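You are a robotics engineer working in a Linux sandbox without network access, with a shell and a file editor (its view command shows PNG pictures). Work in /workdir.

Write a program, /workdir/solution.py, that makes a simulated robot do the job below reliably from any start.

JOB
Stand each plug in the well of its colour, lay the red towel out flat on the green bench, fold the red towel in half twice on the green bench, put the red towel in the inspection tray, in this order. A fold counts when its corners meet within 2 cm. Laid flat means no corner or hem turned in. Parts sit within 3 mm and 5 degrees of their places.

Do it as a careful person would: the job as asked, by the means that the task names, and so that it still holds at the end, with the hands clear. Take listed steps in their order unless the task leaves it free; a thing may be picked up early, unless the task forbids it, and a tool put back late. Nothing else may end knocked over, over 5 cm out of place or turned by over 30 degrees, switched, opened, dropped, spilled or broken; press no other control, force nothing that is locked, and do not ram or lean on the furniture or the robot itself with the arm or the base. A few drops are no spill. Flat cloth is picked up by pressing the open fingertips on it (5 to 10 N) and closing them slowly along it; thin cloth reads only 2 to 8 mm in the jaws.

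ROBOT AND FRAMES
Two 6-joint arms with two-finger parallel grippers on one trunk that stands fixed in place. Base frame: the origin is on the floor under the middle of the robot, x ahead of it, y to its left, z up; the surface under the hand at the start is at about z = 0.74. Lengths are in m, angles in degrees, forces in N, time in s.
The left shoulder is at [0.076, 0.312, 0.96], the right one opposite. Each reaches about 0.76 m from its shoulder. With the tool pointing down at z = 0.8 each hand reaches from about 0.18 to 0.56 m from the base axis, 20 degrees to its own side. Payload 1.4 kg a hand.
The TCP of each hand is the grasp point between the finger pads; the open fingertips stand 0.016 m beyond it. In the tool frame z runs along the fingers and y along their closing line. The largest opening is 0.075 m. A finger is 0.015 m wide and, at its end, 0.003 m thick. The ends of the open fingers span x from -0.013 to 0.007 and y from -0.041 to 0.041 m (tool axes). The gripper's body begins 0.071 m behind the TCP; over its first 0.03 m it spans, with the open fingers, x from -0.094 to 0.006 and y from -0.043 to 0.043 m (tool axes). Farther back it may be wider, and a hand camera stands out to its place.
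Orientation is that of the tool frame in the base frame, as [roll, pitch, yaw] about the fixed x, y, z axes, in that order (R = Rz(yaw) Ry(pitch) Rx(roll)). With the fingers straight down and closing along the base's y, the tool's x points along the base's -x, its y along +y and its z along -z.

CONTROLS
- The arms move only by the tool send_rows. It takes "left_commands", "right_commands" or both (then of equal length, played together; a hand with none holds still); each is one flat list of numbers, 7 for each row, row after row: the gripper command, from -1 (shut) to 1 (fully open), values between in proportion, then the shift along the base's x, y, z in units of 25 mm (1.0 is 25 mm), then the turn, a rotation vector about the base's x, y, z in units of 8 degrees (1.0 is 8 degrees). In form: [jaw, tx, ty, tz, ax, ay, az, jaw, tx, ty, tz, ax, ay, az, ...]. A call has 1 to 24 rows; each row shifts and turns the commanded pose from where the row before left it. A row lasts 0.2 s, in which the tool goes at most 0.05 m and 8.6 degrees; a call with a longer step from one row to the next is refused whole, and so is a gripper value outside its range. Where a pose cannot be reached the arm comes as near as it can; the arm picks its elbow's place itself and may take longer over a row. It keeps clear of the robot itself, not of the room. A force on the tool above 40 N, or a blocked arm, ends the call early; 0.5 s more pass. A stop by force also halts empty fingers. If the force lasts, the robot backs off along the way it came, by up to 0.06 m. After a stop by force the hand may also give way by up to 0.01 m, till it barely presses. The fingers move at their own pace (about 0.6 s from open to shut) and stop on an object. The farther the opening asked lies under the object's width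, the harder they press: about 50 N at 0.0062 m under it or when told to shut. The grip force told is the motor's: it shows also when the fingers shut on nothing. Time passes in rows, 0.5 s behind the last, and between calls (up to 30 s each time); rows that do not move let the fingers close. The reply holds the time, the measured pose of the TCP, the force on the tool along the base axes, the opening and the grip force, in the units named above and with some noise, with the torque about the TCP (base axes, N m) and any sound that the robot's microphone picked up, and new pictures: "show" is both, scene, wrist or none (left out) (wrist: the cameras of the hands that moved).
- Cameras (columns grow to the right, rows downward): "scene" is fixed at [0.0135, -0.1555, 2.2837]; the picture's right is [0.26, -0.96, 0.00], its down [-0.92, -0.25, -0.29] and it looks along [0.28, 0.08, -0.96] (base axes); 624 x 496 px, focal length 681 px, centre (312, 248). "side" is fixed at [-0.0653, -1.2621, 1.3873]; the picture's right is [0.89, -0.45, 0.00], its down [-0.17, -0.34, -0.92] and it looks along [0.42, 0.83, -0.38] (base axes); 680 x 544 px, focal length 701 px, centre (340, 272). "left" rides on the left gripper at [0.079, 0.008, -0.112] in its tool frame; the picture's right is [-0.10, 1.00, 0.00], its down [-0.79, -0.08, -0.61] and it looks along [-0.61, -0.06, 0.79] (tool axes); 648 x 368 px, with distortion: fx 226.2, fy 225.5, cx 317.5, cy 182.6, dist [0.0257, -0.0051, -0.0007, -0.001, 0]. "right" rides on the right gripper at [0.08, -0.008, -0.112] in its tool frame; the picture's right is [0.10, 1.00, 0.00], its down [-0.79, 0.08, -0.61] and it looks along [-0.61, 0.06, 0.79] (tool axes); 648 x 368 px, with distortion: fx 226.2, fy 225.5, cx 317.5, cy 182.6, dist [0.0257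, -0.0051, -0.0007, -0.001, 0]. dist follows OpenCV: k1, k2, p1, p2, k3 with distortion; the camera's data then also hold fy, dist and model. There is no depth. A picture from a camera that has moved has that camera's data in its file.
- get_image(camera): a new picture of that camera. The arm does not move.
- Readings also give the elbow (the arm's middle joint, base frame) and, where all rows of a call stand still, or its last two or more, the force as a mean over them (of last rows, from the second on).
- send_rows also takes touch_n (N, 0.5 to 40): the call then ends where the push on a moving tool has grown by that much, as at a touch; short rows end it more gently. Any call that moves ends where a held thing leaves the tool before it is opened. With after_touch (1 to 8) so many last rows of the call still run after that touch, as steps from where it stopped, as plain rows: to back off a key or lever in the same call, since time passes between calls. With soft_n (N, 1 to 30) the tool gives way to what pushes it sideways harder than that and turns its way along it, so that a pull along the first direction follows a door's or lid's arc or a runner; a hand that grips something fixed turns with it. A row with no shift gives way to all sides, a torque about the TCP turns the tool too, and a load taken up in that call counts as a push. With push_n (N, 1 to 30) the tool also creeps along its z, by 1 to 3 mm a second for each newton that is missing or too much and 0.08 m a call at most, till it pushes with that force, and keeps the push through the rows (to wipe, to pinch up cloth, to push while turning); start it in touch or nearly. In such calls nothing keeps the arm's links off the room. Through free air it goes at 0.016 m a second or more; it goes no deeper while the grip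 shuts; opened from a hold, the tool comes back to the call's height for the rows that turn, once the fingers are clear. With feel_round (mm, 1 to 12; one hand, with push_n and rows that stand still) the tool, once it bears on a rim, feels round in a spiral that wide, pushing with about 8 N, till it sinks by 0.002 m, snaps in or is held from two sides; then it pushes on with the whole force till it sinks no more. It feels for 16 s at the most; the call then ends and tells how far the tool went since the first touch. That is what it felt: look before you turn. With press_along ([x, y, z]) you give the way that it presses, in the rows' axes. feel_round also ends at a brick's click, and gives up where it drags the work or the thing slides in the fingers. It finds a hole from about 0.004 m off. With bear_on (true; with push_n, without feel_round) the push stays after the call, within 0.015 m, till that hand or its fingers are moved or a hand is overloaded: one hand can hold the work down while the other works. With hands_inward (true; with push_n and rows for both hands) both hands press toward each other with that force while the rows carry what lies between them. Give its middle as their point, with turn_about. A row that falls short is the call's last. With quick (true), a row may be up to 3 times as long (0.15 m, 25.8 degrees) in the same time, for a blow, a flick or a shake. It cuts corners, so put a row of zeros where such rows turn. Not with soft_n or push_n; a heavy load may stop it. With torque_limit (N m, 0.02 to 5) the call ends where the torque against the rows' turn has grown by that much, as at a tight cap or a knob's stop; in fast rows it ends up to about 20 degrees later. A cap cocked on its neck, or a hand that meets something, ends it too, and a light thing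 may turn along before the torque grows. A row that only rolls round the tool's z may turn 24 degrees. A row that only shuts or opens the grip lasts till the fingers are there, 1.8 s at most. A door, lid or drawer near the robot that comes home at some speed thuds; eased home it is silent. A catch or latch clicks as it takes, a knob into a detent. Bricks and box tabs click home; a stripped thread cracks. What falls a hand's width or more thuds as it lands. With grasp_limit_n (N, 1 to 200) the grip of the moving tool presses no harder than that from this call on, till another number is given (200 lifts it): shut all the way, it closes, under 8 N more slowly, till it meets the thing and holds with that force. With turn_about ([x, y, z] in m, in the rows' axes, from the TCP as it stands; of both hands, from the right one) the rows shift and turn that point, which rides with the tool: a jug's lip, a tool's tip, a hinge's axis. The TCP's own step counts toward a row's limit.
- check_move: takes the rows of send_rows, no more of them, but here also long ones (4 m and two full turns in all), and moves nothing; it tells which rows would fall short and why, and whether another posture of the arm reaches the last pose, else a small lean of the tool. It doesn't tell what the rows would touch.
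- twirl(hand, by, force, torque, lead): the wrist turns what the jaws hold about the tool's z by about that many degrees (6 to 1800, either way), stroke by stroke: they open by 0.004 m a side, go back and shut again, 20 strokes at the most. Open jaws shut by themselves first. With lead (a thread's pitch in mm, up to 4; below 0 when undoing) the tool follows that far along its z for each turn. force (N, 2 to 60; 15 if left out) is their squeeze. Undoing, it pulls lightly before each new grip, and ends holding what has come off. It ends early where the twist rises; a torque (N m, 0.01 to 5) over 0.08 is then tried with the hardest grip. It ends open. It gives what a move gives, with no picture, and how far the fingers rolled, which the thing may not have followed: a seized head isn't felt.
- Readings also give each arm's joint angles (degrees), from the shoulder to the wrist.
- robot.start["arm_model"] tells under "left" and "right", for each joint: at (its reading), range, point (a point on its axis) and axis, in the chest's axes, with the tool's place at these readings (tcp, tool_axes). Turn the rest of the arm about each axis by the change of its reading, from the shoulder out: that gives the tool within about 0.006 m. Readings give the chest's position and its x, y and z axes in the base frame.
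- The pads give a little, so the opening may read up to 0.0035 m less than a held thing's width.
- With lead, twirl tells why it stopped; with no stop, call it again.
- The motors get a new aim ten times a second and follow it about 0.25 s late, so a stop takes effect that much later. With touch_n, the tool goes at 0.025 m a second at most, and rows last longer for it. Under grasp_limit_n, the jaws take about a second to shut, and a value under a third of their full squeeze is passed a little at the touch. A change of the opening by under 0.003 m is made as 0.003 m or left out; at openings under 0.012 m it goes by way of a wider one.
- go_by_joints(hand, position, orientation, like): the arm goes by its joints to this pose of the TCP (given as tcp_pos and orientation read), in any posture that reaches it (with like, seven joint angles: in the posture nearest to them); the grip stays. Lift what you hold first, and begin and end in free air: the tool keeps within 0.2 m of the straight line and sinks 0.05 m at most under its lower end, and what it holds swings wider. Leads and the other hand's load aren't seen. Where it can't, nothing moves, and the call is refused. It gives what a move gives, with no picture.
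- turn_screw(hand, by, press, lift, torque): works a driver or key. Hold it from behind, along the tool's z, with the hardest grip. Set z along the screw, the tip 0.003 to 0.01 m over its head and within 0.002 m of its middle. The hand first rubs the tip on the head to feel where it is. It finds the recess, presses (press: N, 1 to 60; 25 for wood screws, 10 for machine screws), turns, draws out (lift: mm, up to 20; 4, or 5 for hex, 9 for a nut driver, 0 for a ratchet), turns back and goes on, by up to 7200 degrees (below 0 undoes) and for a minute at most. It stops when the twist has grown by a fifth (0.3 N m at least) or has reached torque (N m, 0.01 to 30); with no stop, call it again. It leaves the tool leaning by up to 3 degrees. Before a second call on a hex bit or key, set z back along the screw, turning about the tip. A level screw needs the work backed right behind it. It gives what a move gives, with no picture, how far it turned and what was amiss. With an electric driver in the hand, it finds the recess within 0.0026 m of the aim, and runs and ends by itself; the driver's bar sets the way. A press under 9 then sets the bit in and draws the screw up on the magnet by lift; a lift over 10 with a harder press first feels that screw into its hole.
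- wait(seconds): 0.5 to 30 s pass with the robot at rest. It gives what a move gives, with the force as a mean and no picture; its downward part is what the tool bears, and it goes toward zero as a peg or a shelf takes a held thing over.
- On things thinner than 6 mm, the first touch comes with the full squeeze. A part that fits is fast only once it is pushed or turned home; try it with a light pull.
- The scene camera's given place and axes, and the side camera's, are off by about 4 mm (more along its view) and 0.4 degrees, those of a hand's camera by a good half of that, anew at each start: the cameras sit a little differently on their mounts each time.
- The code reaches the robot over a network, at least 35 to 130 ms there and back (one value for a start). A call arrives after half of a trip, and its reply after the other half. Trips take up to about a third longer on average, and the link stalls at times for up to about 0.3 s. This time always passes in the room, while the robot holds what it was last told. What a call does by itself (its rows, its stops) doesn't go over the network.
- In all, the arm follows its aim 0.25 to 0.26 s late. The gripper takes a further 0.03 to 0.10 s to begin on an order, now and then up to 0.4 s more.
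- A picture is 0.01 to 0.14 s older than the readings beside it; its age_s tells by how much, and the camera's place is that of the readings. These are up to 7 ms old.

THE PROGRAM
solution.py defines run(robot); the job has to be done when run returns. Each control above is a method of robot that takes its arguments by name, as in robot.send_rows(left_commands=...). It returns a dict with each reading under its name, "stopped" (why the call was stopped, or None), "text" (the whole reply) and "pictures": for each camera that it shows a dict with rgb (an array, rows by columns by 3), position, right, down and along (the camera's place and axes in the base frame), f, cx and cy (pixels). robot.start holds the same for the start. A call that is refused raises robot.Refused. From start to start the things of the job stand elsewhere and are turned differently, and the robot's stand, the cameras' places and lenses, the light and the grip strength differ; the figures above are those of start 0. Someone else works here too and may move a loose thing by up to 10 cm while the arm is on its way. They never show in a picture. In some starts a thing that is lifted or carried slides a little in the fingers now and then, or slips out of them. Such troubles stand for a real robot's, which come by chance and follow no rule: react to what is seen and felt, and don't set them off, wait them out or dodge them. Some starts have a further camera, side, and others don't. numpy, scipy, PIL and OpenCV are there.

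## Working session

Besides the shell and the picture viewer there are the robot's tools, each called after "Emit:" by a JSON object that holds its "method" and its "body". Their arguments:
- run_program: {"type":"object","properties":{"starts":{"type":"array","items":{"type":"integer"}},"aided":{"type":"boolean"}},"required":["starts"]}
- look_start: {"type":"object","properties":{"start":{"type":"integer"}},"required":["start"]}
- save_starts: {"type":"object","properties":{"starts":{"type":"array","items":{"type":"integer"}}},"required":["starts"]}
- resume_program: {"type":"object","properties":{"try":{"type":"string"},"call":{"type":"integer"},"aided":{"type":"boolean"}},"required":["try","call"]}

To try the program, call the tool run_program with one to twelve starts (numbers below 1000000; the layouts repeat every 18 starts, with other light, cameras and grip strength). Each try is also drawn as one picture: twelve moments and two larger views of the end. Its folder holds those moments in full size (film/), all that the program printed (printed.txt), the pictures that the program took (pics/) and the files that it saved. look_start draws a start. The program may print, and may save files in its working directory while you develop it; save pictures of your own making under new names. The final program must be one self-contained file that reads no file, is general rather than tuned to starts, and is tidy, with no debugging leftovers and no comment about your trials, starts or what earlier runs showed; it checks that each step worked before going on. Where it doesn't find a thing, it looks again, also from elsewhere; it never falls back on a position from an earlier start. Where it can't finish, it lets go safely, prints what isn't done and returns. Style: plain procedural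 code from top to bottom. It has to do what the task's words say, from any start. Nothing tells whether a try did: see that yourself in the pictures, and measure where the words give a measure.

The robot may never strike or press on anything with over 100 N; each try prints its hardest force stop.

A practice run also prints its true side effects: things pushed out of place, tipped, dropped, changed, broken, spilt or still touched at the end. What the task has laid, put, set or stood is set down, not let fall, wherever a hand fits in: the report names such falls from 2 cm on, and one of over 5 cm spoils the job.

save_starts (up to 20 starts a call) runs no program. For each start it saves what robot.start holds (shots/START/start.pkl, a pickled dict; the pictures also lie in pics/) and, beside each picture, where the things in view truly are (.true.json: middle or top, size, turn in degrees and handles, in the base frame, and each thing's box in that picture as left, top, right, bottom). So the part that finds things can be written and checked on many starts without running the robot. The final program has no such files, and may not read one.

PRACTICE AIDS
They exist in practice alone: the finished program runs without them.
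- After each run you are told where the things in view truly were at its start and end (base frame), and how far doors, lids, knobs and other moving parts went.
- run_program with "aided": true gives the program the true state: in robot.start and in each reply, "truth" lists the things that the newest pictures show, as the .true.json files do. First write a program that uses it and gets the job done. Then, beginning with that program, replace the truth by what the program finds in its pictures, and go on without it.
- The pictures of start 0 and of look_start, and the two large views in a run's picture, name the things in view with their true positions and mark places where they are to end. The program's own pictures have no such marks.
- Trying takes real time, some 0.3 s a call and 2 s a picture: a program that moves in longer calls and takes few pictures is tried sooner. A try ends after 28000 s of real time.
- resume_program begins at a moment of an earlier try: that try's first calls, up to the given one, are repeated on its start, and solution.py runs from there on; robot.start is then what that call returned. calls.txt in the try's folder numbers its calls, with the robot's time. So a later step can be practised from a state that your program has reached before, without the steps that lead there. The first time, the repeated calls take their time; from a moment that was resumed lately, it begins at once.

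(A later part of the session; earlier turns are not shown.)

```bash
cd /workdir; cat src/00_head.py src/40_motion.py | grep -v '#DEV$'
```

```text
"""Stand six plugs in their wells, then flatten a towel, fold it twice and lay it in the tray.

All places are kept in the bench frame: origin in the middle of the bench top, x away from
the robot, y to its left, z up. Lengths are in m.
"""
import itertools
from types import SimpleNamespace as Record

import cv2
import numpy as np
from scipy import ndimage
from scipy.optimize import least_squares

EX, EY, EZ = np.eye(3)
HANDS = ("left", "right")

# The things of the job.
BENCH_Z = 0.74
BENCH_HALF = np.array([0.3497, 0.4593])
BENCH_BEVEL = 0.0012
RACK_TOP = 0.024
RACK_HALF = np.array([0.0385, 0.1203])
WELLS_MIDDLE = np.array([0.0078, 0.0019, 0.0])
WELL_PITCH = 0.040
WELL_FLOOR = 0.008
TRAY_FLOOR = 0.004
TRAY_AHEAD = 0.161
TRAY_HALF = 0.119
COLOURS = ("white", "yellow", "orange", "green", "blue", "black")
FOOT_RADIUS = {colour: 0.009 + 0.0015 * i for i, colour in enumerate(COLOURS)}
FOOT_TOP = 0.020
PLUG_TOP = 0.056
PLUG_ROW = ([-0.012, -0.112, 0.0], [0.012, 0.112, WELL_FLOOR + PLUG_TOP])
HANDLE_RADIUS = 0.0072
LYING_HEIGHT = 0.0095
LYING_TILT = dict(zip(COLOURS, np.radians([93, 96, 97, 100, 100, 94])))
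TOWEL_SIDE = 0.352

# The robot.
ARM_BASE = {"left": np.array([0.06, 0.3, 0.96]), "right": np.array([0.06, -0.3, 0.96])}
SHOULDER_OUT, UPPER_ARM, FOREARM, WRIST = 0.02, 0.264, 0.2523, 0.074
FOREARM_BEND = np.radians(13.76)
TCP_FROM_WRIST = np.array([0.044, 0.0, 0.1665])
JOINT_RANGE = np.radians([[-148, 148], [-88, 118], [22, 175], [-88, 88], [-88, 88], [-118, 118]])
SLAB = ([-0.10, -0.43, 0.797], [0.16, 0.43, 0.86])
POST = ([-0.14, -0.05, 0.0], [-0.02, 0.05, 2.0])
FULL_OPEN = 0.075
TIP = 0.016

# Handling the plugs.
GRIP_HEIGHT = 0.045
PLUG_OPENING = 0.030
CARRY_RISE = 0.09
RELAY_COST = 3.0
HOLDS = list(itertools.product(HANDS, (0, 12, 24, 36, 46, 54, 60, -15, -30, -42, -48)))
TOUCH = 12.0

# Handling the towel.
CLOTH_LEAST = 0.0007
LONGEST_HANG = 0.47
LIGHT_PUSH, FIRM_PUSH = 4.0, 8.0
FULL_SQUEEZE = 200
SLIDE_OPENING = 0.070
CORNER_MISSING = 0.011
SPAN_SHORT = 0.022
FOLD_ALLOWANCES = (1.0, 1.0, 1.0, 1.0, 1.25, 1.5, 2.0, 3.0)
FOLD_OVERSIZE = {1: 0.012, 2: 0.011}
FOLD_MISSING = {1: 0.0155, 2: 0.014}

# The map of the bench: x down the rows, y along the columns.
CELL = 0.002
MAP_HALF = BENCH_HALF + 0.10


class Trouble(Exception):
    """A step of the job could not be done."""


class Slipped(Exception):
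    """A hand has lost what it held."""


# ---------------------------------------------------------------- moving

def finger_corners(opening, side):
    """Corners of a hull round one finger, in the tool frame."""
    levels = ((TIP, -0.010, 0.003), (-0.064, -0.094, 0.027))
    return np.array([[x, side * (opening / 2 + y), z] for z, back, thick in levels
                     for x in (back, 0.006) for y in (0.0, thick)])


def arm_balls(job, hand, q, opening=FULL_OPEN):
    """Middles and radii of balls that cover the hand and the arm, in the bench frame."""
    place, axes, (shoulder, elbow, wrist, cuff) = chain(hand, q)
    half = opening / 2
    tool = np.array([[-0.002, side * (half + 0.002), 0.008, 0.009] for side in (-1, 1)]
                    + [[-0.018, side * (half + 0.006), -0.022, 0.022] for side in (-1, 1)]
                    + [[x, side * (half + 0.010), -0.056, 0.020] for side in (-1, 1) for x in (-0.008, -0.044, -0.078)]
                    + [[-0.044, 0, -0.085, 0.056], [-0.044, 0, -0.140, 0.036], [0.030, 0, -0.125, 0.020],
                       [0.085, 0, -0.117, 0.028]])
    motor = cuff + 0.055 * unit(np.cross(cuff - wrist, np.cross(EZ, direction(q[0]))))
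    links = [motor, cuff, (cuff + wrist) / 2, *np.linspace(wrist, elbow, 6), *np.linspace(elbow, shoulder, 5)[1:]]
    middles = np.vstack([place + tool[:, :3] @ axes.T, links])
    return (middles - job.origin) @ job.frame, np.r_[tool[:, 3], 0.04, 0.045, 0.06, [0.045] * 5, 0.06, [0.045] * 4]


def arm_mask(job, view, hand):
    """The pixels of a view that an arm may cover."""
    mask = np.zeros(view.light.shape, np.uint8)
    for middle, radius in zip(*arm_balls(job, hand, read_joints(job, hand), job.reply[hand + "_grip_width"])):
        depth = (middle - view.place) @ view.axes[:, 2]
        if depth > 0.4 * length(middle - view.place):
            size = view.focal[0] * (1.15 * radius + 0.015) * length(middle - view.place) / depth ** 2
            cv2.circle(mask, tuple(np.round(project(view, middle)).astype(int).tolist()), int(size), 1, -1)
    return mask > 0


def stand_mask(job, view):
    """The pixels of a view that the slab under the arms covers."""
    return shape_mask(view, (np.array(list(itertools.product(*np.transpose(SLAB)))) - job.origin) @ job.frame)


def box_distance(points, low, high):
    return length(np.maximum(np.maximum(low - points, points - high), 0))


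def leaflet_distance(job, points):
    if job.leaflet is None:
        return np.ones(np.shape(points)[:-1])
    local = (points - job.leaflet.foot) @ job.leaflet.axes
    return box_distance(local, [0, -job.leaflet.half, -0.2], [0.3, job.leaflet.half, 0.315])


def fixed_distance(job, points):
    """Distance of points from the robot's own stand, from the leaflet and from the row of plugs once it is complete."""
    in_base = points @ job.frame.T + job.origin
    distances = [box_distance(in_base, *SLAB), box_distance(in_base, *POST), leaflet_distance(job, points)]
    if len(job.seated) == len(COLOURS):
        distances.append(box_distance((points - in_rack(job.rack, WELLS_MIDDLE)) @ rotation(EZ * job.rack[2]), *PLUG_ROW))
    return np.min(distances, 0)


def arm_gap(balls, others):
    return (length(balls[0][:, None] - others[0]) - balls[1][:, None] - others[1]).min()


def room(job, hand, q, opening=FULL_OPEN, other=None):
    """Least gap between this arm and the stand, the leaflet and the other arm."""
    middles, radii = arm_balls(job, hand, q, opening)
    gap = (fixed_distance(job, middles) - radii)[:-2].min()
    return gap if other is None else min(gap, arm_gap((middles, radii), other))


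def other_hand(hand):
    return HANDS[1 - HANDS.index(hand)]


def is_holding(job, hand):
    return job.arms[hand].least_width > 0


def other_balls(job, hand):
    return arm_balls(job, other_hand(hand), read_joints(job, other_hand(hand)))


def send(job, rows, **options):
    """Play rows (by hand) in calls of 24 at most, until one is stopped."""
    count = len(next(iter(rows.values())))
    show = options.pop("show", None)
    for first in range(0, count, 24):
        commands = {hand + "_commands": np.ravel(steps[first:first + 24]).tolist() for hand, steps in rows.items()}
        last = {"show": show} if show and first + 24 >= count else {}
        job.reply = job.robot.send_rows(**commands, **options, **last)
        for hand in HANDS:
            if job.reply[hand + "_grip_width"] < job.arms[hand].least_width:
                job.arms[hand].least_width = -1.0
                raise Slipped("it slipped out of the %s hand" % hand)
        if job.reply["stopped"]:
            return False
    return True


def jaw(job, hand):
    return float(np.clip(2 * job.arms[hand].opening / FULL_OPEN - 1, -1, 1))


def follow(job, paths, speed=0.15, rest=0, **options):
    """Lead hands through poses of the motors (base frame) in straight lines, in step with each other."""
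    rows = {hand: [] for hand in paths}
    here = {hand: read_pose(job.reply, hand) for hand in paths}
    for goals in zip(*paths.values()):
        goals = dict(zip(paths, goals))
        steps = {hand: np.r_[(goals[hand][0] - here[hand][0]) / 0.025,
                             np.degrees(rotation_vector(goals[hand][1] @ here[hand][1].T)) / 8] for hand in paths}
        count = max(1, *(int(np.ceil(max(length(step[:3]) / (8 * speed), length(step[3:]) / min(1.0, 8 * speed))))
                         for step in steps.values()))
        for hand in paths:
            rows[hand] += [[jaw(job, hand), *steps[hand] / count]] * count
        here = goals
    for hand in paths:
        rows[hand] += [[jaw(job, hand), 0, 0, 0, 0, 0, 0]] * rest
    return send(job, rows, **options)


def move(job, paths, **options):
    """Lead hands through true poses (bench frame) in straight lines."""
    return follow(job, {hand: [chain(hand, motor_joints(job, hand, np.asarray(place, float), axes))[:2]
                               for place, axes in path] for hand, path in paths.items()}, **options)


def shift(job, hand, by, **options):
    place, axes = read_pose(job.reply, hand)
    return follow(job, {hand: [(place + job.frame @ by, axes)]}, **options)


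def set_jaws(job, hands, opening, rows=1, **options):
    """Open or shut the jaws of one hand or of several, over so many rows."""
    steps = {}
    for hand in [hands] if isinstance(hands, str) else hands:
        before = 2 * job.reply[hand + "_grip_width"] / FULL_OPEN - 1
        job.arms[hand].opening, job.arms[hand].least_width = opening, -1.0
        steps[hand] = [[value, 0, 0, 0, 0, 0, 0] for value in np.linspace(min(before, 1), jaw(job, hand), rows + 1)[1:]]
    return send(job, steps, **options)


def joint_path(job, hand, goal, height):
    """Joint angles from here to the goal with the fingertips at least so high, clear of everything; or None."""
    here, other = read_joints(job, hand), other_balls(job, hand)
    opening = job.reply[hand + "_grip_width"]

    def raised(q, by):
        place, axes, _ = chain(hand, q)
        return joints_for(hand, place + by * EZ, axes)

    def tip_height(q):
        return chain(hand, q)[0][2] - TIP - job.origin[2]

    wanted = min(0.015, room(job, hand, here, opening, other) - 0.003, room(job, hand, goal, opening, other) - 0.003)
    lowest = min(height, tip_height(here), tip_height(goal)) - 0.01
    folded = lambda q: np.r_[q[0], FOLDED[1:5], q[5]]
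    for stops in ([], [raised((here + goal) / 2, 0.05)], [raised(here, 0.06), raised(goal, 0.06)],
                  [raised(here, 0.14), raised(goal, 0.14)], [folded((here + goal) / 2)], [folded(here), folded(goal)]):
        stops = [here, *stops, goal]
        path = []
        for a, b in zip(stops, stops[1:]):
            turn = np.degrees(max(np.abs(b - a).max(), length(rotation_vector(chain(hand, b)[1] @ chain(hand, a)[1].T))))
            path += list(np.linspace(a, b, 2 + int(max(turn / 7.5, length(chain(hand, b)[0] - chain(hand, a)[0]) / 0.036)))[1:])
        if all(slack(q) > min(0, slack(here)) and tip_height(q) > lowest and room(job, hand, q, opening, other) > wanted
               for q in path):
            return path
    return None


def swing(job, hand, goal, height=0.10, beside=False, **options):
    """Go through free air to these joint angles. The other arm makes way, unless this one is to work beside it."""
    path = joint_path(job, hand, goal, height)
    tight = path is None or min(arm_gap(arm_balls(job, hand, q), other_balls(job, hand)) for q in path) < 0.05
    if tight and not beside and not is_holding(job, other_hand(hand)):
        park(job, other_hand(hand), away=True)
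        path = joint_path(job, hand, goal, height)
    if path is None:
        raise Trouble("the %s arm has no clear way" % hand)
    return follow(job, {hand: [chain(hand, q)[:2] for q in path]}, **{"speed": 0.22, **options})


def travel(job, hand, place, axes, height=0.10, beside=False, **options):
    """Go to a pose by way of free air: up, across and down."""
    here, held = pose(job, hand)
    if here[2] - TIP < height - 0.01:
        move(job, {hand: [(at_height(here, height + TIP), held)]})
    if place[2] - TIP >= height - 0.01:
        return swing(job, hand, motor_joints(job, hand, place, axes), height, beside, **options)
    swing(job, hand, motor_joints(job, hand, at_height(place, height + TIP), axes), height, beside)
    return move(job, {hand: [(place, axes)]}, **options)


FOLDED = np.radians([0, -28, 118, 82, 0, 0])


def covered_share(job, hand, q, points):
    """The share of these points that the arm would hide from the scene camera."""
    middles, radii = arm_balls(job, hand, q)
    sights = unit(points - job.scene.place)
    off = length(np.cross(sights[:, None], middles - job.scene.place))
    return np.mean(np.any(off < 1.15 * radii + 0.02, 1))


def park(job, hand, keep_in_view=None, away=False):
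    """Fold the arm out of the way of the other one, or out of the scene camera's sight of some points."""
    here = read_joints(job, hand)
    if keep_in_view is not None and covered_share(job, hand, here, keep_in_view) == 0:
        return
    outward = 1 if hand == "left" else -1
    choices = [np.r_[np.radians(turn) * outward, FOLDED[1:]] for turn in ([75] if away else range(-60, 136, 15))]
    cost = lambda q: abs(q[0] - here[0]) + (0 if away else 300 * covered_share(job, hand, q, keep_in_view))
    place, axes = pose(job, hand)
    if place[2] < 0.10:
        move(job, {hand: [(at_height(place, 0.11), axes)]})
    for q in sorted(choices, key=cost):
        if np.abs(q - here).max() < 0.05:
            return
        path = joint_path(job, hand, q, 0.10)
        if path is not None:
            follow(job, {hand: [chain(hand, step)[:2] for step in path]}, speed=0.22)
            return
```

```bash
cd /workdir; cat src/62_plug_moves.py src/70_cloth_moves.py | grep -v '#DEV$'; grep -E "SHAPE" runs/120_start60/notes.txt | cut -c1-120
```

```text
# ---------------------------------------------------------------- finding the plugs

def loose_colours(job):
    return [colour for colour in COLOURS if colour not in job.seated]


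def lost_colours(job):
    return [colour for colour in COLOURS if colour not in job.plugs]


def look_at_bench(job):
    """A picture from above with both arms out of the way; it renews what is known of the rack and the towel."""
    points = map_points()[::20, ::20].reshape(-1, 3)
    for hand in 2 * HANDS:
        park(job, hand, points[np.all(np.abs(points[:, :2]) < BENCH_HALF, 1)])
    view = scene_view(job)
    rack = find_rack(view)
    if rack is not None and max(length(well_place(rack, c) - well_place(job.rack, c)) for c in COLOURS) > 0.003:
        job.rack = rack
        for colour in job.seated:
            job.plugs[colour].foot = well_place(rack, colour) + WELL_FLOOR * EZ
    red = blobs(grown(shrunk(top_view(view, view.red, 0.015) > 0.5, 2), 2))
    job.towel_map = red[0] if red else np.zeros(map_points().shape[:2], bool)
    return view


def viewpoints(job, target):
    """Poses from which a hand's camera sees a place from above, each from another side than those before."""
    options, sights = [], []
    for hand, turn, lean, back in itertools.product(HANDS, range(-135, 136, 45), (10, 30, 50), (0.14, 0.22)):
        out = heading(target - arm_base(job, hand))
        for toward in (out, out + np.radians(turn)):
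            axes = tool_axes(out + np.radians(turn), np.radians(lean), toward)
            place = at_height(target, 0.04) - back * axes[:, 2]
            q = motor_joints(job, hand, place, axes)
            if slack(q) > 4 and room(job, hand, q) > 0.02:
                sight = unit(target - place - axes @ job.arms[hand].mount_place)
                options.append(Record(hand=hand, place=place, axes=axes, q=q, sight=sight, cost=3 * back + 1.5 * sight[2]))
    while options:
        apart = lambda option: min([length(option.sight - sight) for sight in sights] + [0.7])
        best = min(options, key=lambda option: option.cost - 3 * apart(option)
                   + 0.1 * np.abs(option.q - read_joints(job, option.hand)).max())
        sights.append(best.sight)
        options = [option for option in options if apart(option) > 0.25]
        yield best


def note_plug(job, colour, fit):
    """Keep where a plug was found, and whether that is in its well."""
    if fit.up[2] > np.cos(np.radians(14)):
        fit.foot, fit.up = handle_middle(fit) - GRIP_HEIGHT * EZ, EZ
        ground = float(tray_height(job, fit.foot))
        fit.foot[2] = min([ground] + [WELL_FLOOR] * (ground == RACK_TOP), key=lambda floor: abs(floor - fit.foot[2]))
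        if length(fit.foot - well_place(job.rack, colour) - WELL_FLOOR * EZ) < 0.005:
            job.seated.add(colour)
    job.plugs[colour] = fit


def is_plug(job, colour, fit):
    """Whether to trust a fit. The wells and the rim of the tray look much like a black plug that has fallen."""
    doubtful = colour == "black" and fit.up[2] < 0.97 and tray_height(job, handle_middle(fit), 0.02) == RACK_TOP
    return fit.score > 0.52 + 0.18 * doubtful and all(length(handle_middle(fit) - handle_middle(other)) > 0.012 for other in job.plugs.values())


def strange_spots(job, view):
    """Where a view shows something small on the bench that is not known."""
    strange = (top_view(view, np.maximum(view.bench, view.red), 0.01) < 0.35) & np.all(np.abs(map_points()[..., :2]) < BENCH_HALF, -1)
    parts = blobs(shrunk(strange & (height_chart(job, 0.02) == 0), 3))
    return [at_height(map_place(np.argwhere(part).mean(0)), 0.0) for part in parts if part.sum() * CELL ** 2 < 0.002][:4]


def inspect(job, target, count=3):
    """Look at a place from several sides for the plugs that are lost."""
    views = []
    for point in itertools.islice(viewpoints(job, target), count):
        if not lost_colours(job):
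            break
        travel(job, point.hand, point.place, point.axes, rest=1)
        views.append(hand_view(job, point.hand))
        for colour in lost_colours(job):
            fits = filter(None, (plug_in_two(job, (earlier, views[-1]), colour, target) for earlier in views[:-1]))
            fit = max(fits, key=lambda fit: fit.score, default=None)
            if fit and is_plug(job, colour, fit):
                note_plug(job, colour, fit)


def search_plugs(job, everywhere):
    """Look for the lost plugs where the scene camera shows something like them and round the towel; then, if so told, all over."""
    view = look_at_bench(job)
    leads = strange_spots(job, view) + [fit.foot for lying in (False, True) for fit in plugs_in(job, view, lost_colours(job), lying).values()]
    if job.towel_map.any():
        leads.append(at_height(map_place(np.argwhere(job.towel_map).mean(0)), 0.0))
    if everywhere:
        leads += [at_height(job.rack, 0.0)] + [np.array([x, y, 0.0]) for x in (-0.25, 0.0) for y in (0.32, 0.0, -0.32)]
    for i, lead in enumerate(leads):
        if all(length(lead - earlier) > 0.05 for earlier in leads[:i]):
            inspect(job, lead)


# ---------------------------------------------------------------- standing the plugs in their wells

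def drift(job, hand, view):
    """How far the tool, as its camera finds it, is from where the arm's model has it."""
    return view.tool[0] - pose(job, hand)[0]


def settle(job, hand, place, axes):
    """Take out the last millimetres that friction leaves."""
    for _ in range(3):
        if length(pose(job, hand)[0] - place) < 0.0008:
            break
        move(job, {hand: [(place, axes)]}, rest=1)


def refit_plug(view, colour, plug):
    """Where a view shows a plug that is about where it was, or None. A flat sight says little about the distance."""
    middle = handle_middle(plug)
    fit = fit_plug([view], colour, [*middle, np.arccos(plug.up[2]), heading(plug.up)], [0.016, 0.016, 0, 0, 0.3 * (plug.up[2] < 1)])
    sight = unit(middle - view.place)
    away = unit(at_height(sight, 0.0))
    fit.foot = fit.foot - away * ((handle_middle(fit) - middle) @ away) * ramp(-sight[2], 0.6, 0.1)
    return fit if fit.score > 0.4 and length(handle_middle(fit) - middle) < 0.012 else None


def take_plug(job, colour, hold):
    """Look at the plug closely, grip its handle and lift it. Returns its foot in the tool frame, or None."""
    hand, plug = hold.hand, job.plugs.pop(colour)
    job.arms[hand].opening = PLUG_OPENING
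    travel(job, hand, grip_place(colour, plug.foot, plug.up, hold.axes) + 0.06 * EZ, hold.axes, rest=1)
    view = hand_view(job, hand)
    fit = refit_plug(view, colour, plug) or (plug if colour in job.confirmed else None)
    job.confirmed.discard(colour)
    if fit is None:
        return None
    foot, axes = fit.foot - drift(job, hand, view), rotation(EZ * (heading(fit.up) - heading(plug.up)) * (plug.up[2] < 1)) @ hold.axes
    place = grip_place(colour, foot, fit.up, axes)
    move(job, {hand: [(place + 0.032 * EZ, axes)]}, speed=0.08, rest=1)
    settle(job, hand, place + 0.032 * EZ, axes)
    if move(job, {hand: [(place, axes)]}, speed=0.04, rest=1, touch_n=TOUCH):
        settle(job, hand, place, axes)
    if pose(job, hand)[0][2] - place[2] < 0.008:
        set_jaws(job, hand, 0.0, rows=2)
    place, held = pose(job, hand)
    width = job.reply[hand + "_grip_width"]
    if not 0.009 < width < (0.016 if fit.up[2] < 1 else 0.019):
        set_jaws(job, hand, PLUG_OPENING)
        shift(job, hand, 0.07 * EZ)
        if fit.up[2] < 0.3 and abs(width + 0.001 - 2 * FOOT_RADIUS[colour]) < 0.002:
            # The jaws met the foot: the plug lies the other way round.
            job.plugs[colour] = Record(foot=at_height(fit.foot + PLUG_TOP * fit.up, fit.foot[2]), up=fit.up * [-1, -1, 1])
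        return None
    job.arms[hand].least_width = 0.007
    shift(job, hand, CARRY_RISE * EZ, speed=0.10)
    return held.T @ (foot - place) * [1, 0, 1]


def carry_plug(job, hold, grip, foot):
    """Bring the held plug over a place, at the height that clears the other things."""
    travel(job, hold.hand, at_height(foot, CARRY_RISE) - hold.axes @ grip, hold.axes, height=0.08, rest=1)


def release_plug(job, hand):
    set_jaws(job, hand, PLUG_OPENING, rows=2)
    shift(job, hand, 0.06 * EZ, speed=0.08, rest=1)


def set_plug_down(job, colour, hold, grip):
    carry_plug(job, hold, grip, hold.foot)
    place = hold.foot - hold.axes @ grip
    move(job, {hold.hand: [(place + 0.02 * EZ, hold.axes)]}, speed=0.08, rest=1)
    move(job, {hold.hand: [(place - 0.008 * EZ, hold.axes)]}, speed=0.025, rest=1, touch_n=TOUCH)
    release_plug(job, hold.hand)
    job.plugs[colour] = Record(foot=hold.foot, up=hold.up)


def well_in_view(job, view, colour):
    """The middle of a well's floor as this view shows it; None if the rack isn't where it was."""
    edges = lambda change: [rack_edges(job.rack + change), well_edges(job.rack + change, loose_colours(job))]
    change, _, agreeing = fit_edges(lambda _: view, edges, np.diag([0.002, 0.002, 0.012]) ** 2, (5, 3, 2))
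    return well_place(job.rack + change, colour) + WELL_FLOOR * EZ if agreeing >= 18 else None


def insert_plug(job, colour, hold, grip):
    """Lower the held plug into its well and let go; if it won't go in, keep it and return False."""
    hand, axes, well, depth = hold.hand, hold.axes, hold.foot, RACK_TOP - WELL_FLOOR
    carry_plug(job, hold, grip, well)
    if well_in_view(job, hand_view(job, hand), colour) is None:
        return False
    for attempt in range(4):
        above = well - axes @ grip + (depth + 0.011) * EZ
        move(job, {hand: [(above, axes)]}, speed=0.08, rest=1)
        settle(job, hand, above, axes)
        view = hand_view(job, hand)
        seen = well_in_view(job, view, colour)
        well = well if seen is None else seen
        tcp, held = view.tool
        fit = fit_foot(view, colour, tcp + held @ grip, EZ, np.array([0.0025, 0.001, 0.001 if attempt else 0.002]))
        grip = held.T @ (fit.foot - tcp) if fit.score > 0.8 else grip
        place = well - held @ grip - drift(job, hand, view)
        settle(job, hand, at_height(place, above[2]), axes)
        move(job, {hand: [(place - 0.002 * EZ, axes)]}, speed=0.025, rest=1, touch_n=TOUCH)
        left = pose(job, hand)[0][2] - place[2]
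        if left > depth / 2 and attempt > 0:
            send(job, {hand: [[jaw(job, hand), 0, 0, 0, 0, 0, 0]] * 3}, push_n=8, feel_round=5, press_along=[0, 0, -1])
        if pose(job, hand)[0][2] - place[2] < depth / 2:
            release_plug(job, hand)
            return True
        grip = grip - held.T @ EZ * np.clip(left - depth, -0.002, 0.008)
        shift(job, hand, 0.025 * EZ, speed=0.05)
    return False


def shows_seated(job, view, colour):
    well = well_place(job.rack, colour) + WELL_FLOOR * EZ
    fit = fit_plug([view], colour, [*well + GRIP_HEIGHT * EZ, 0, 0], [0.008, 0.008, 0, 0, 0])
    return fit.score > 0.33 and length(fit.foot - well) < 0.006


def move_plug(job, colour, plan):
    """Carry out a plan, and look for the plug again if it isn't where it should be."""
    hand, where = plan.take.hand, plan.take.foot
    try:
        grip = take_plug(job, colour, plan.take)
        job.tries[colour] += grip is None or plan.last
        if grip is None:
            job.misses.append(plan.take)
        elif not plan.last:
            set_plug_down(job, colour, plan.put, grip)
        elif insert_plug(job, colour, plan.put, grip):
            where = plan.put.foot
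            if shows_seated(job, hand_view(job, hand), colour):
                note_plug(job, colour, Record(foot=where, up=EZ))
        else:
            set_plug_down(job, colour, plan.take, grip)
            look_at_bench(job)
    except (Slipped, Trouble) as trouble:
        print("Starting again with the %s plug:" % colour, trouble)
        where = at_height(pose(job, hand)[0], 0.0)
        if is_holding(job, hand):
            job.arms[hand].least_width = -1.0
            shift(job, hand, where + 0.03 * EZ - pose(job, hand)[0], speed=0.025, touch_n=TOUCH)
        release_plug(job, hand)
    if colour not in job.plugs:
        inspect(job, where)
        if colour in job.plugs and length(job.plugs[colour].foot - plan.take.foot) < 0.008:
            job.confirmed.add(colour)


def next_plug(job):
    """The colour of the plug that is easiest to take and a plan for it, or None."""
    def effort(colour):
        plug = job.plugs[colour]
        takes = ways_to_hold(job, surroundings(job, colour), colour, plug.foot, plug.up, HOLDS, range(0, 360, 45))
        return min([take.cost for take in takes.values()] + [30]) + 2 * job.tries[colour]

    for colour in sorted((colour for colour in loose_colours(job) if colour in job.plugs), key=effort):
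        plan = plan_plug(job, colour)
        if plan is not None:
            return colour, plan
    return None


def seat_plugs(job):
    view = look_at_bench(job)
    for colour, fit in plugs_in(job, view, lost_colours(job)).items():
        if fit.score > 0.6:
            note_plug(job, colour, fit)
    if lost_colours(job):
        search_plugs(job, everywhere=False)
    stuck = 0
    for _ in range(40):
        choice = next_plug(job)
        if choice is not None:
            move_plug(job, *choice)
        elif not loose_colours(job) or stuck == 7:
            break
        else:
            stuck += 1
            job.plugs = {colour: job.plugs[colour] for colour in job.seated}
            if stuck % 3 != 1:
                move_towel_aside(job)
            search_plugs(job, everywhere=stuck in (4, 7))


# ---------------------------------------------------------------- handling cloth

def wrapped(angle):
    return (angle + np.pi) % (2 * np.pi) - np.pi


def tip(job, hand):
    place, axes = pose(job, hand)
    return place + TIP * axes[:, 2]


def tool_yaw(axes):
    return heading(axes[:, 1]) - np.pi / 2


def ground_place(point, axes):
    """Where the TCP is when the lowest part of the fingertips is at this point."""
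    return point - axes @ [np.interp(axes[2, 0], [-0.15, 0.15], [0.006, -0.010]), 0, TIP]


def elbow_is_bent(q, axes):
    """A straight arm reads forces badly; the less the hand leans, the more easily it can bend the elbow by leaning."""
    return np.degrees(q[2]) > np.interp(-axes[2, 2], [0.3, 0.75, 1.0], [34, 48, 58])


def pinch_holds(job, around, hand, spots, leans=(0, 12, 24, 36, 46, 54, -15, -30)):
    """Ways for a hand to pinch cloth, the best first. Each spot gives a point, the heading that the jaws close along,
    their opening and a cost."""
    holds = []
    on_bench = [spot for spot in spots
                if np.all((np.abs(spot.point) + np.abs(direction(spot.closing)) * spot.opening / 2)[:2] < BENCH_HALF - 0.004)]
    for spot, side in itertools.product(on_bench, (-90, 90)):
        yaw, ways = spot.closing + np.radians(side), []
        for lean in leans:
            axes = tool_axes(yaw, np.radians(lean))
            place = ground_place(spot.point + 0.003 * EZ, axes)
            cost = pose_cost(job, around, hand, place, axes) + (lean / 18) ** 2 + spot.cost
            cost += 5 * (not elbow_is_bent(motor_joints(job, hand, place + 0.03 * EZ, axes), axes))
            ways.append(Record(**{**vars(spot), "cost": cost}, hand=hand, yaw=yaw, axes=axes))
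        holds.append(min(ways, key=lambda way: way.cost))
    return sorted((hold for hold in holds if hold.cost < np.inf), key=lambda hold: hold.cost)


def corner_holds(job, around, hand, corner):
    """Ways to pinch the very tip of a corner: one finger pins it, the other sweeps it up from the bench."""
    spots = []
    for turn in np.radians([0, -22, 22, -45, 45]):
        closing = direction(heading(corner.inward) + turn)
        spots.append(Record(point=corner.tip + 0.023 * corner.inward + (0.007 * abs(turn) - 0.015) * closing,
                            closing=heading(closing), opening=0.030, cost=(turn / 0.6) ** 2, corner=corner))
    return pinch_holds(job, around, hand, spots)


def dipped(axes, inward, dip):
    """These axes, tipped so that the outer finger is the lower one; or the inner finger, if the dip is negative."""
    return rotation(np.cross(inward, EZ) * dip) @ axes


def press(job, poses, push):
    """Bring the fingertips of one hand or of both from close above to these poses, and press them down."""
    above = {hand: [(place + 0.02 * EZ, axes)] for hand, (place, axes) in poses.items()}
    move(job, above, speed=0.08, rest=1)
    for hand in poses:
        settle(job, hand, *above[hand][0])
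        if length(pose(job, hand)[0] - above[hand][0][0]) > 0.025:
            raise Trouble("the %s hand cannot get to the towel" % hand)
    move(job, {hand: [(place + 0.001 * EZ, axes)] for hand, (place, axes) in poses.items()}, speed=0.04, touch_n=TOUCH)
    send(job, {hand: [[jaw(job, hand), 0, 0, 0, 0, 0, 0]] * 4 for hand in poses}, push_n=push, press_along=[0, 0, -1])


def rub(job, creeps, opening, push=FIRM_PUSH, squeeze=FULL_SQUEEZE):
    """Close or open the jaws slowly while the fingertips press on the cloth; each hand creeps with them by so much
    for each unit that they close."""
    for hand in creeps:
        job.arms[hand].opening, job.arms[hand].least_width = opening, -1.0
    for _ in range(4):
        now = max(job.reply[hand + "_grip_width"] for hand in creeps)
        widths = np.r_[np.arange(now, max(opening, 0.0125), 0.012 if opening > now else -0.006), [opening] * (1 if opening > now else 3)]
        rows = {hand: [[2 * width / FULL_OPEN - 1, *job.frame @ creep * -opened / 0.025, 0, 0, 0]
                       for width, opened in zip(widths[1:], np.diff(widths))] for hand, creep in creeps.items()}
        if send(job, rows, push_n=push, press_along=[0, 0, -1], grasp_limit_n=squeeze) or now < 0.0125:
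            break


def rise(job, hands, by):
    move(job, {hand: [(pose(job, hand)[0] + by * EZ, pose(job, hand)[1])] for hand in hands}, speed=0.05, rest=1)


def pinch(job, hand, place, axes, creep):
    """Pinch up some cloth firmly. True if the hand has some."""
    press(job, {hand: (place, axes)}, FIRM_PUSH)
    rub(job, {hand: creep}, 0.0)
    rise(job, [hand], 0.015)
    job.arms[hand].least_width = CLOTH_LEAST / 2 if job.reply[hand + "_grip_width"] > CLOTH_LEAST else -1.0
    return is_holding(job, hand)


def take_corner(job, hold, top_first=False):
    """Look at the place of a hold from close by, as it may have moved, and pinch it; after a miss, a little farther in.
    With both fingers on the cloth, they take only the top one of two corners."""
    hand, corner, offset, closing = hold.hand, Record(**vars(hold.corner)), hold.point - hold.corner.tip, direction(hold.closing)
    tries = [(0.019, 0.030, 0.0)] * top_first + [(farther, 0.030 + farther / 2, 0.04) for farther in (0.0, 0.003, 0.008, 0.015)]
    for attempt, (farther, opening, dip) in enumerate(tries):
        axes = dipped(hold.axes, closing, dip)
        place = ground_place(corner.tip + offset + farther * corner.inward, axes)
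        job.arms[hand].opening = opening
        travel(job, hand, place + 0.07 * EZ, axes, height=0.06 if attempt else 0.10, rest=1)
        view = hand_view(job, hand)
        moved = corner_shift(view, corner)
        if moved is None:
            return False
        corner.tip = corner.tip + moved
        if pinch(job, hand, place + moved - at_height(drift(job, hand, view), 0.0), axes, 0.6 * closing):
            hold.point = corner.tip + offset + farther * corner.inward
            return True
    return False


def body_height(job, hand, q):
    """How far the arm and the hand, but for its fingers, stay above the bench."""
    middles, radii = arm_balls(job, hand, q, 0.01)
    return (middles[:, 2] - radii)[10:].min()


def eased(job, hand, point, axes):
    """The pose with the fingertips at this point, leant from these axes no more than the arm's reach asks; or None."""
    across = np.cross(direction(heading(point - arm_base(job, hand))), EZ)
    leans = [across * lean for lean in range(-72, 125, 4)] + [job.frame[1] * lean for lean in range(4, 45, 4)]
    for lean in sorted(leans, key=length):
        leant = rotation(np.radians(lean)) @ axes
        q = motor_joints(job, hand, point - TIP * leant[:, 2], leant)
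        if slack(q) > 4 and elbow_is_bent(q, leant) and room(job, hand, q, 0.01) > 0.008 and body_height(job, hand, q) > 0.012:
            return point - TIP * leant[:, 2], leant
    return None


def upright(job, hand, point, yaw=None):
    """A key for tip_paths: the fingers point down at this point, and are turned as near to a yaw as the wrist allows."""
    out = heading(point - arm_base(job, hand))
    return np.asarray(point, float), tool_axes(out if yaw is None else out + np.clip(wrapped(yaw - out), -1.9, 1.9))


def arms_meet(job, joints):
    """Whether two arms with shut jaws come too close while they go in step through these joint angles."""
    return len(joints) == 2 and any(arm_gap(*(arm_balls(job, hand, q, 0.01) for hand, q in zip(joints, qs))) < 0.003
                                    for qs in zip(*joints.values()))


def tip_paths(job, keys, starts=None):
    """Poses that lead the fingertips of hands in step and in straight lines through keys (a point and the wanted axes);
    None if that cannot be done."""
    stops = {}
    for hand in keys:
        poses = [starts[hand] if starts else pose(job, hand)] + [eased(job, hand, *key) for key in keys[hand]]
        if any(stop is None for stop in poses):
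            return None
        stops[hand] = np.array([np.r_[place + TIP * axes[:, 2], motor_joints(job, hand, place, axes)] for place, axes in poses])
    if arms_meet(job, {hand: rows[1:, 3:] for hand, rows in stops.items()}):
        return None
    spans = np.max([np.maximum(length(steps[:, :3]) / 0.029, np.abs(steps[:, 3:]).max(1) / 0.13)
                    for steps in (np.diff(rows, axis=0) for rows in stops.values())], 0)
    paths = {hand: [eased(job, hand, row[:3], true_pose(job, hand, row[3:])[1])
                    for a, b, span in zip(rows, rows[1:], spans) for row in np.linspace(a, b, 2 + int(span))[1:]]
             for hand, rows in stops.items()}
    if any(step is None for path in paths.values() for step in path):
        return None
    return None if arms_meet(job, {hand: [motor_joints(job, hand, *step) for step in paths[hand]] for hand in paths}) else paths


def pursue(job, paths, **options):
    """Lead hands along paths. Cloth that settles in the jaws stops the call as if it were lost; go on from there."""
    for _ in range(5):
        if move(job, paths, **options) or "left the tool" not in job.reply["stopped"]:
            return
        done = np.argmin(np.sum([[length(place - pose(job, hand)[0]) for place, _ in paths[hand]] for hand in paths], 0))
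        paths = {hand: path[done:] for hand, path in paths.items()}


def lead(job, keys, **options):
    paths = tip_paths(job, keys)
    if paths is None:
        raise Trouble("the towel cannot be led that way")
    pursue(job, paths, **options)


def set_down(job):
    """Let go of the towel well inside the bench, where it cannot slide off the edge."""
    tips = {hand: tip(job, hand) for hand in HANDS if is_holding(job, hand)}
    inward = max([-0.15 - point[0] for point in tips.values()] + [0.0])
    paths = inward and tip_paths(job, {hand: [(at_height(point + inward * EX, max(point[2], 0.08)), pose(job, hand)[1])]
                                       for hand, point in tips.items()})
    try:
        if paths:
            pursue(job, paths, speed=0.10)
        let_go(job)
    except Slipped:
        set_down(job)


def let_go(job, hands=HANDS):
    """Lower what the hands hold to the bench, open the jaws gently and rise clear of the cloth."""
    for hand in hands:
        if is_holding(job, hand) and tip(job, hand)[2] > 0.06:
            go_vertically(job, hand, 0.05)
    shut = [hand for hand in hands if job.reply[hand + "_grip_width"] < 0.015]
    if shut:
        set_jaws(job, shut, 0.03, rows=3)
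    for hand in hands:
        if tip(job, hand)[2] < 0.09:
            go_vertically(job, hand, 0.10)


def go_vertically(job, hand, height):
    place, axes = pose(job, hand)
    goal = at_height(tip(job, hand), height)
    move(job, tip_paths(job, {hand: [(goal, axes)]}) or {hand: [(goal - TIP * axes[:, 2], axes)]}, speed=0.08)
[224] SHAPE 1 0.503 [173.579 176.198 355.689 362.726] 17.4066
[243] SHAPE 1 0.5 [174.331 176.252 350.391 362.019] 17.9136
```

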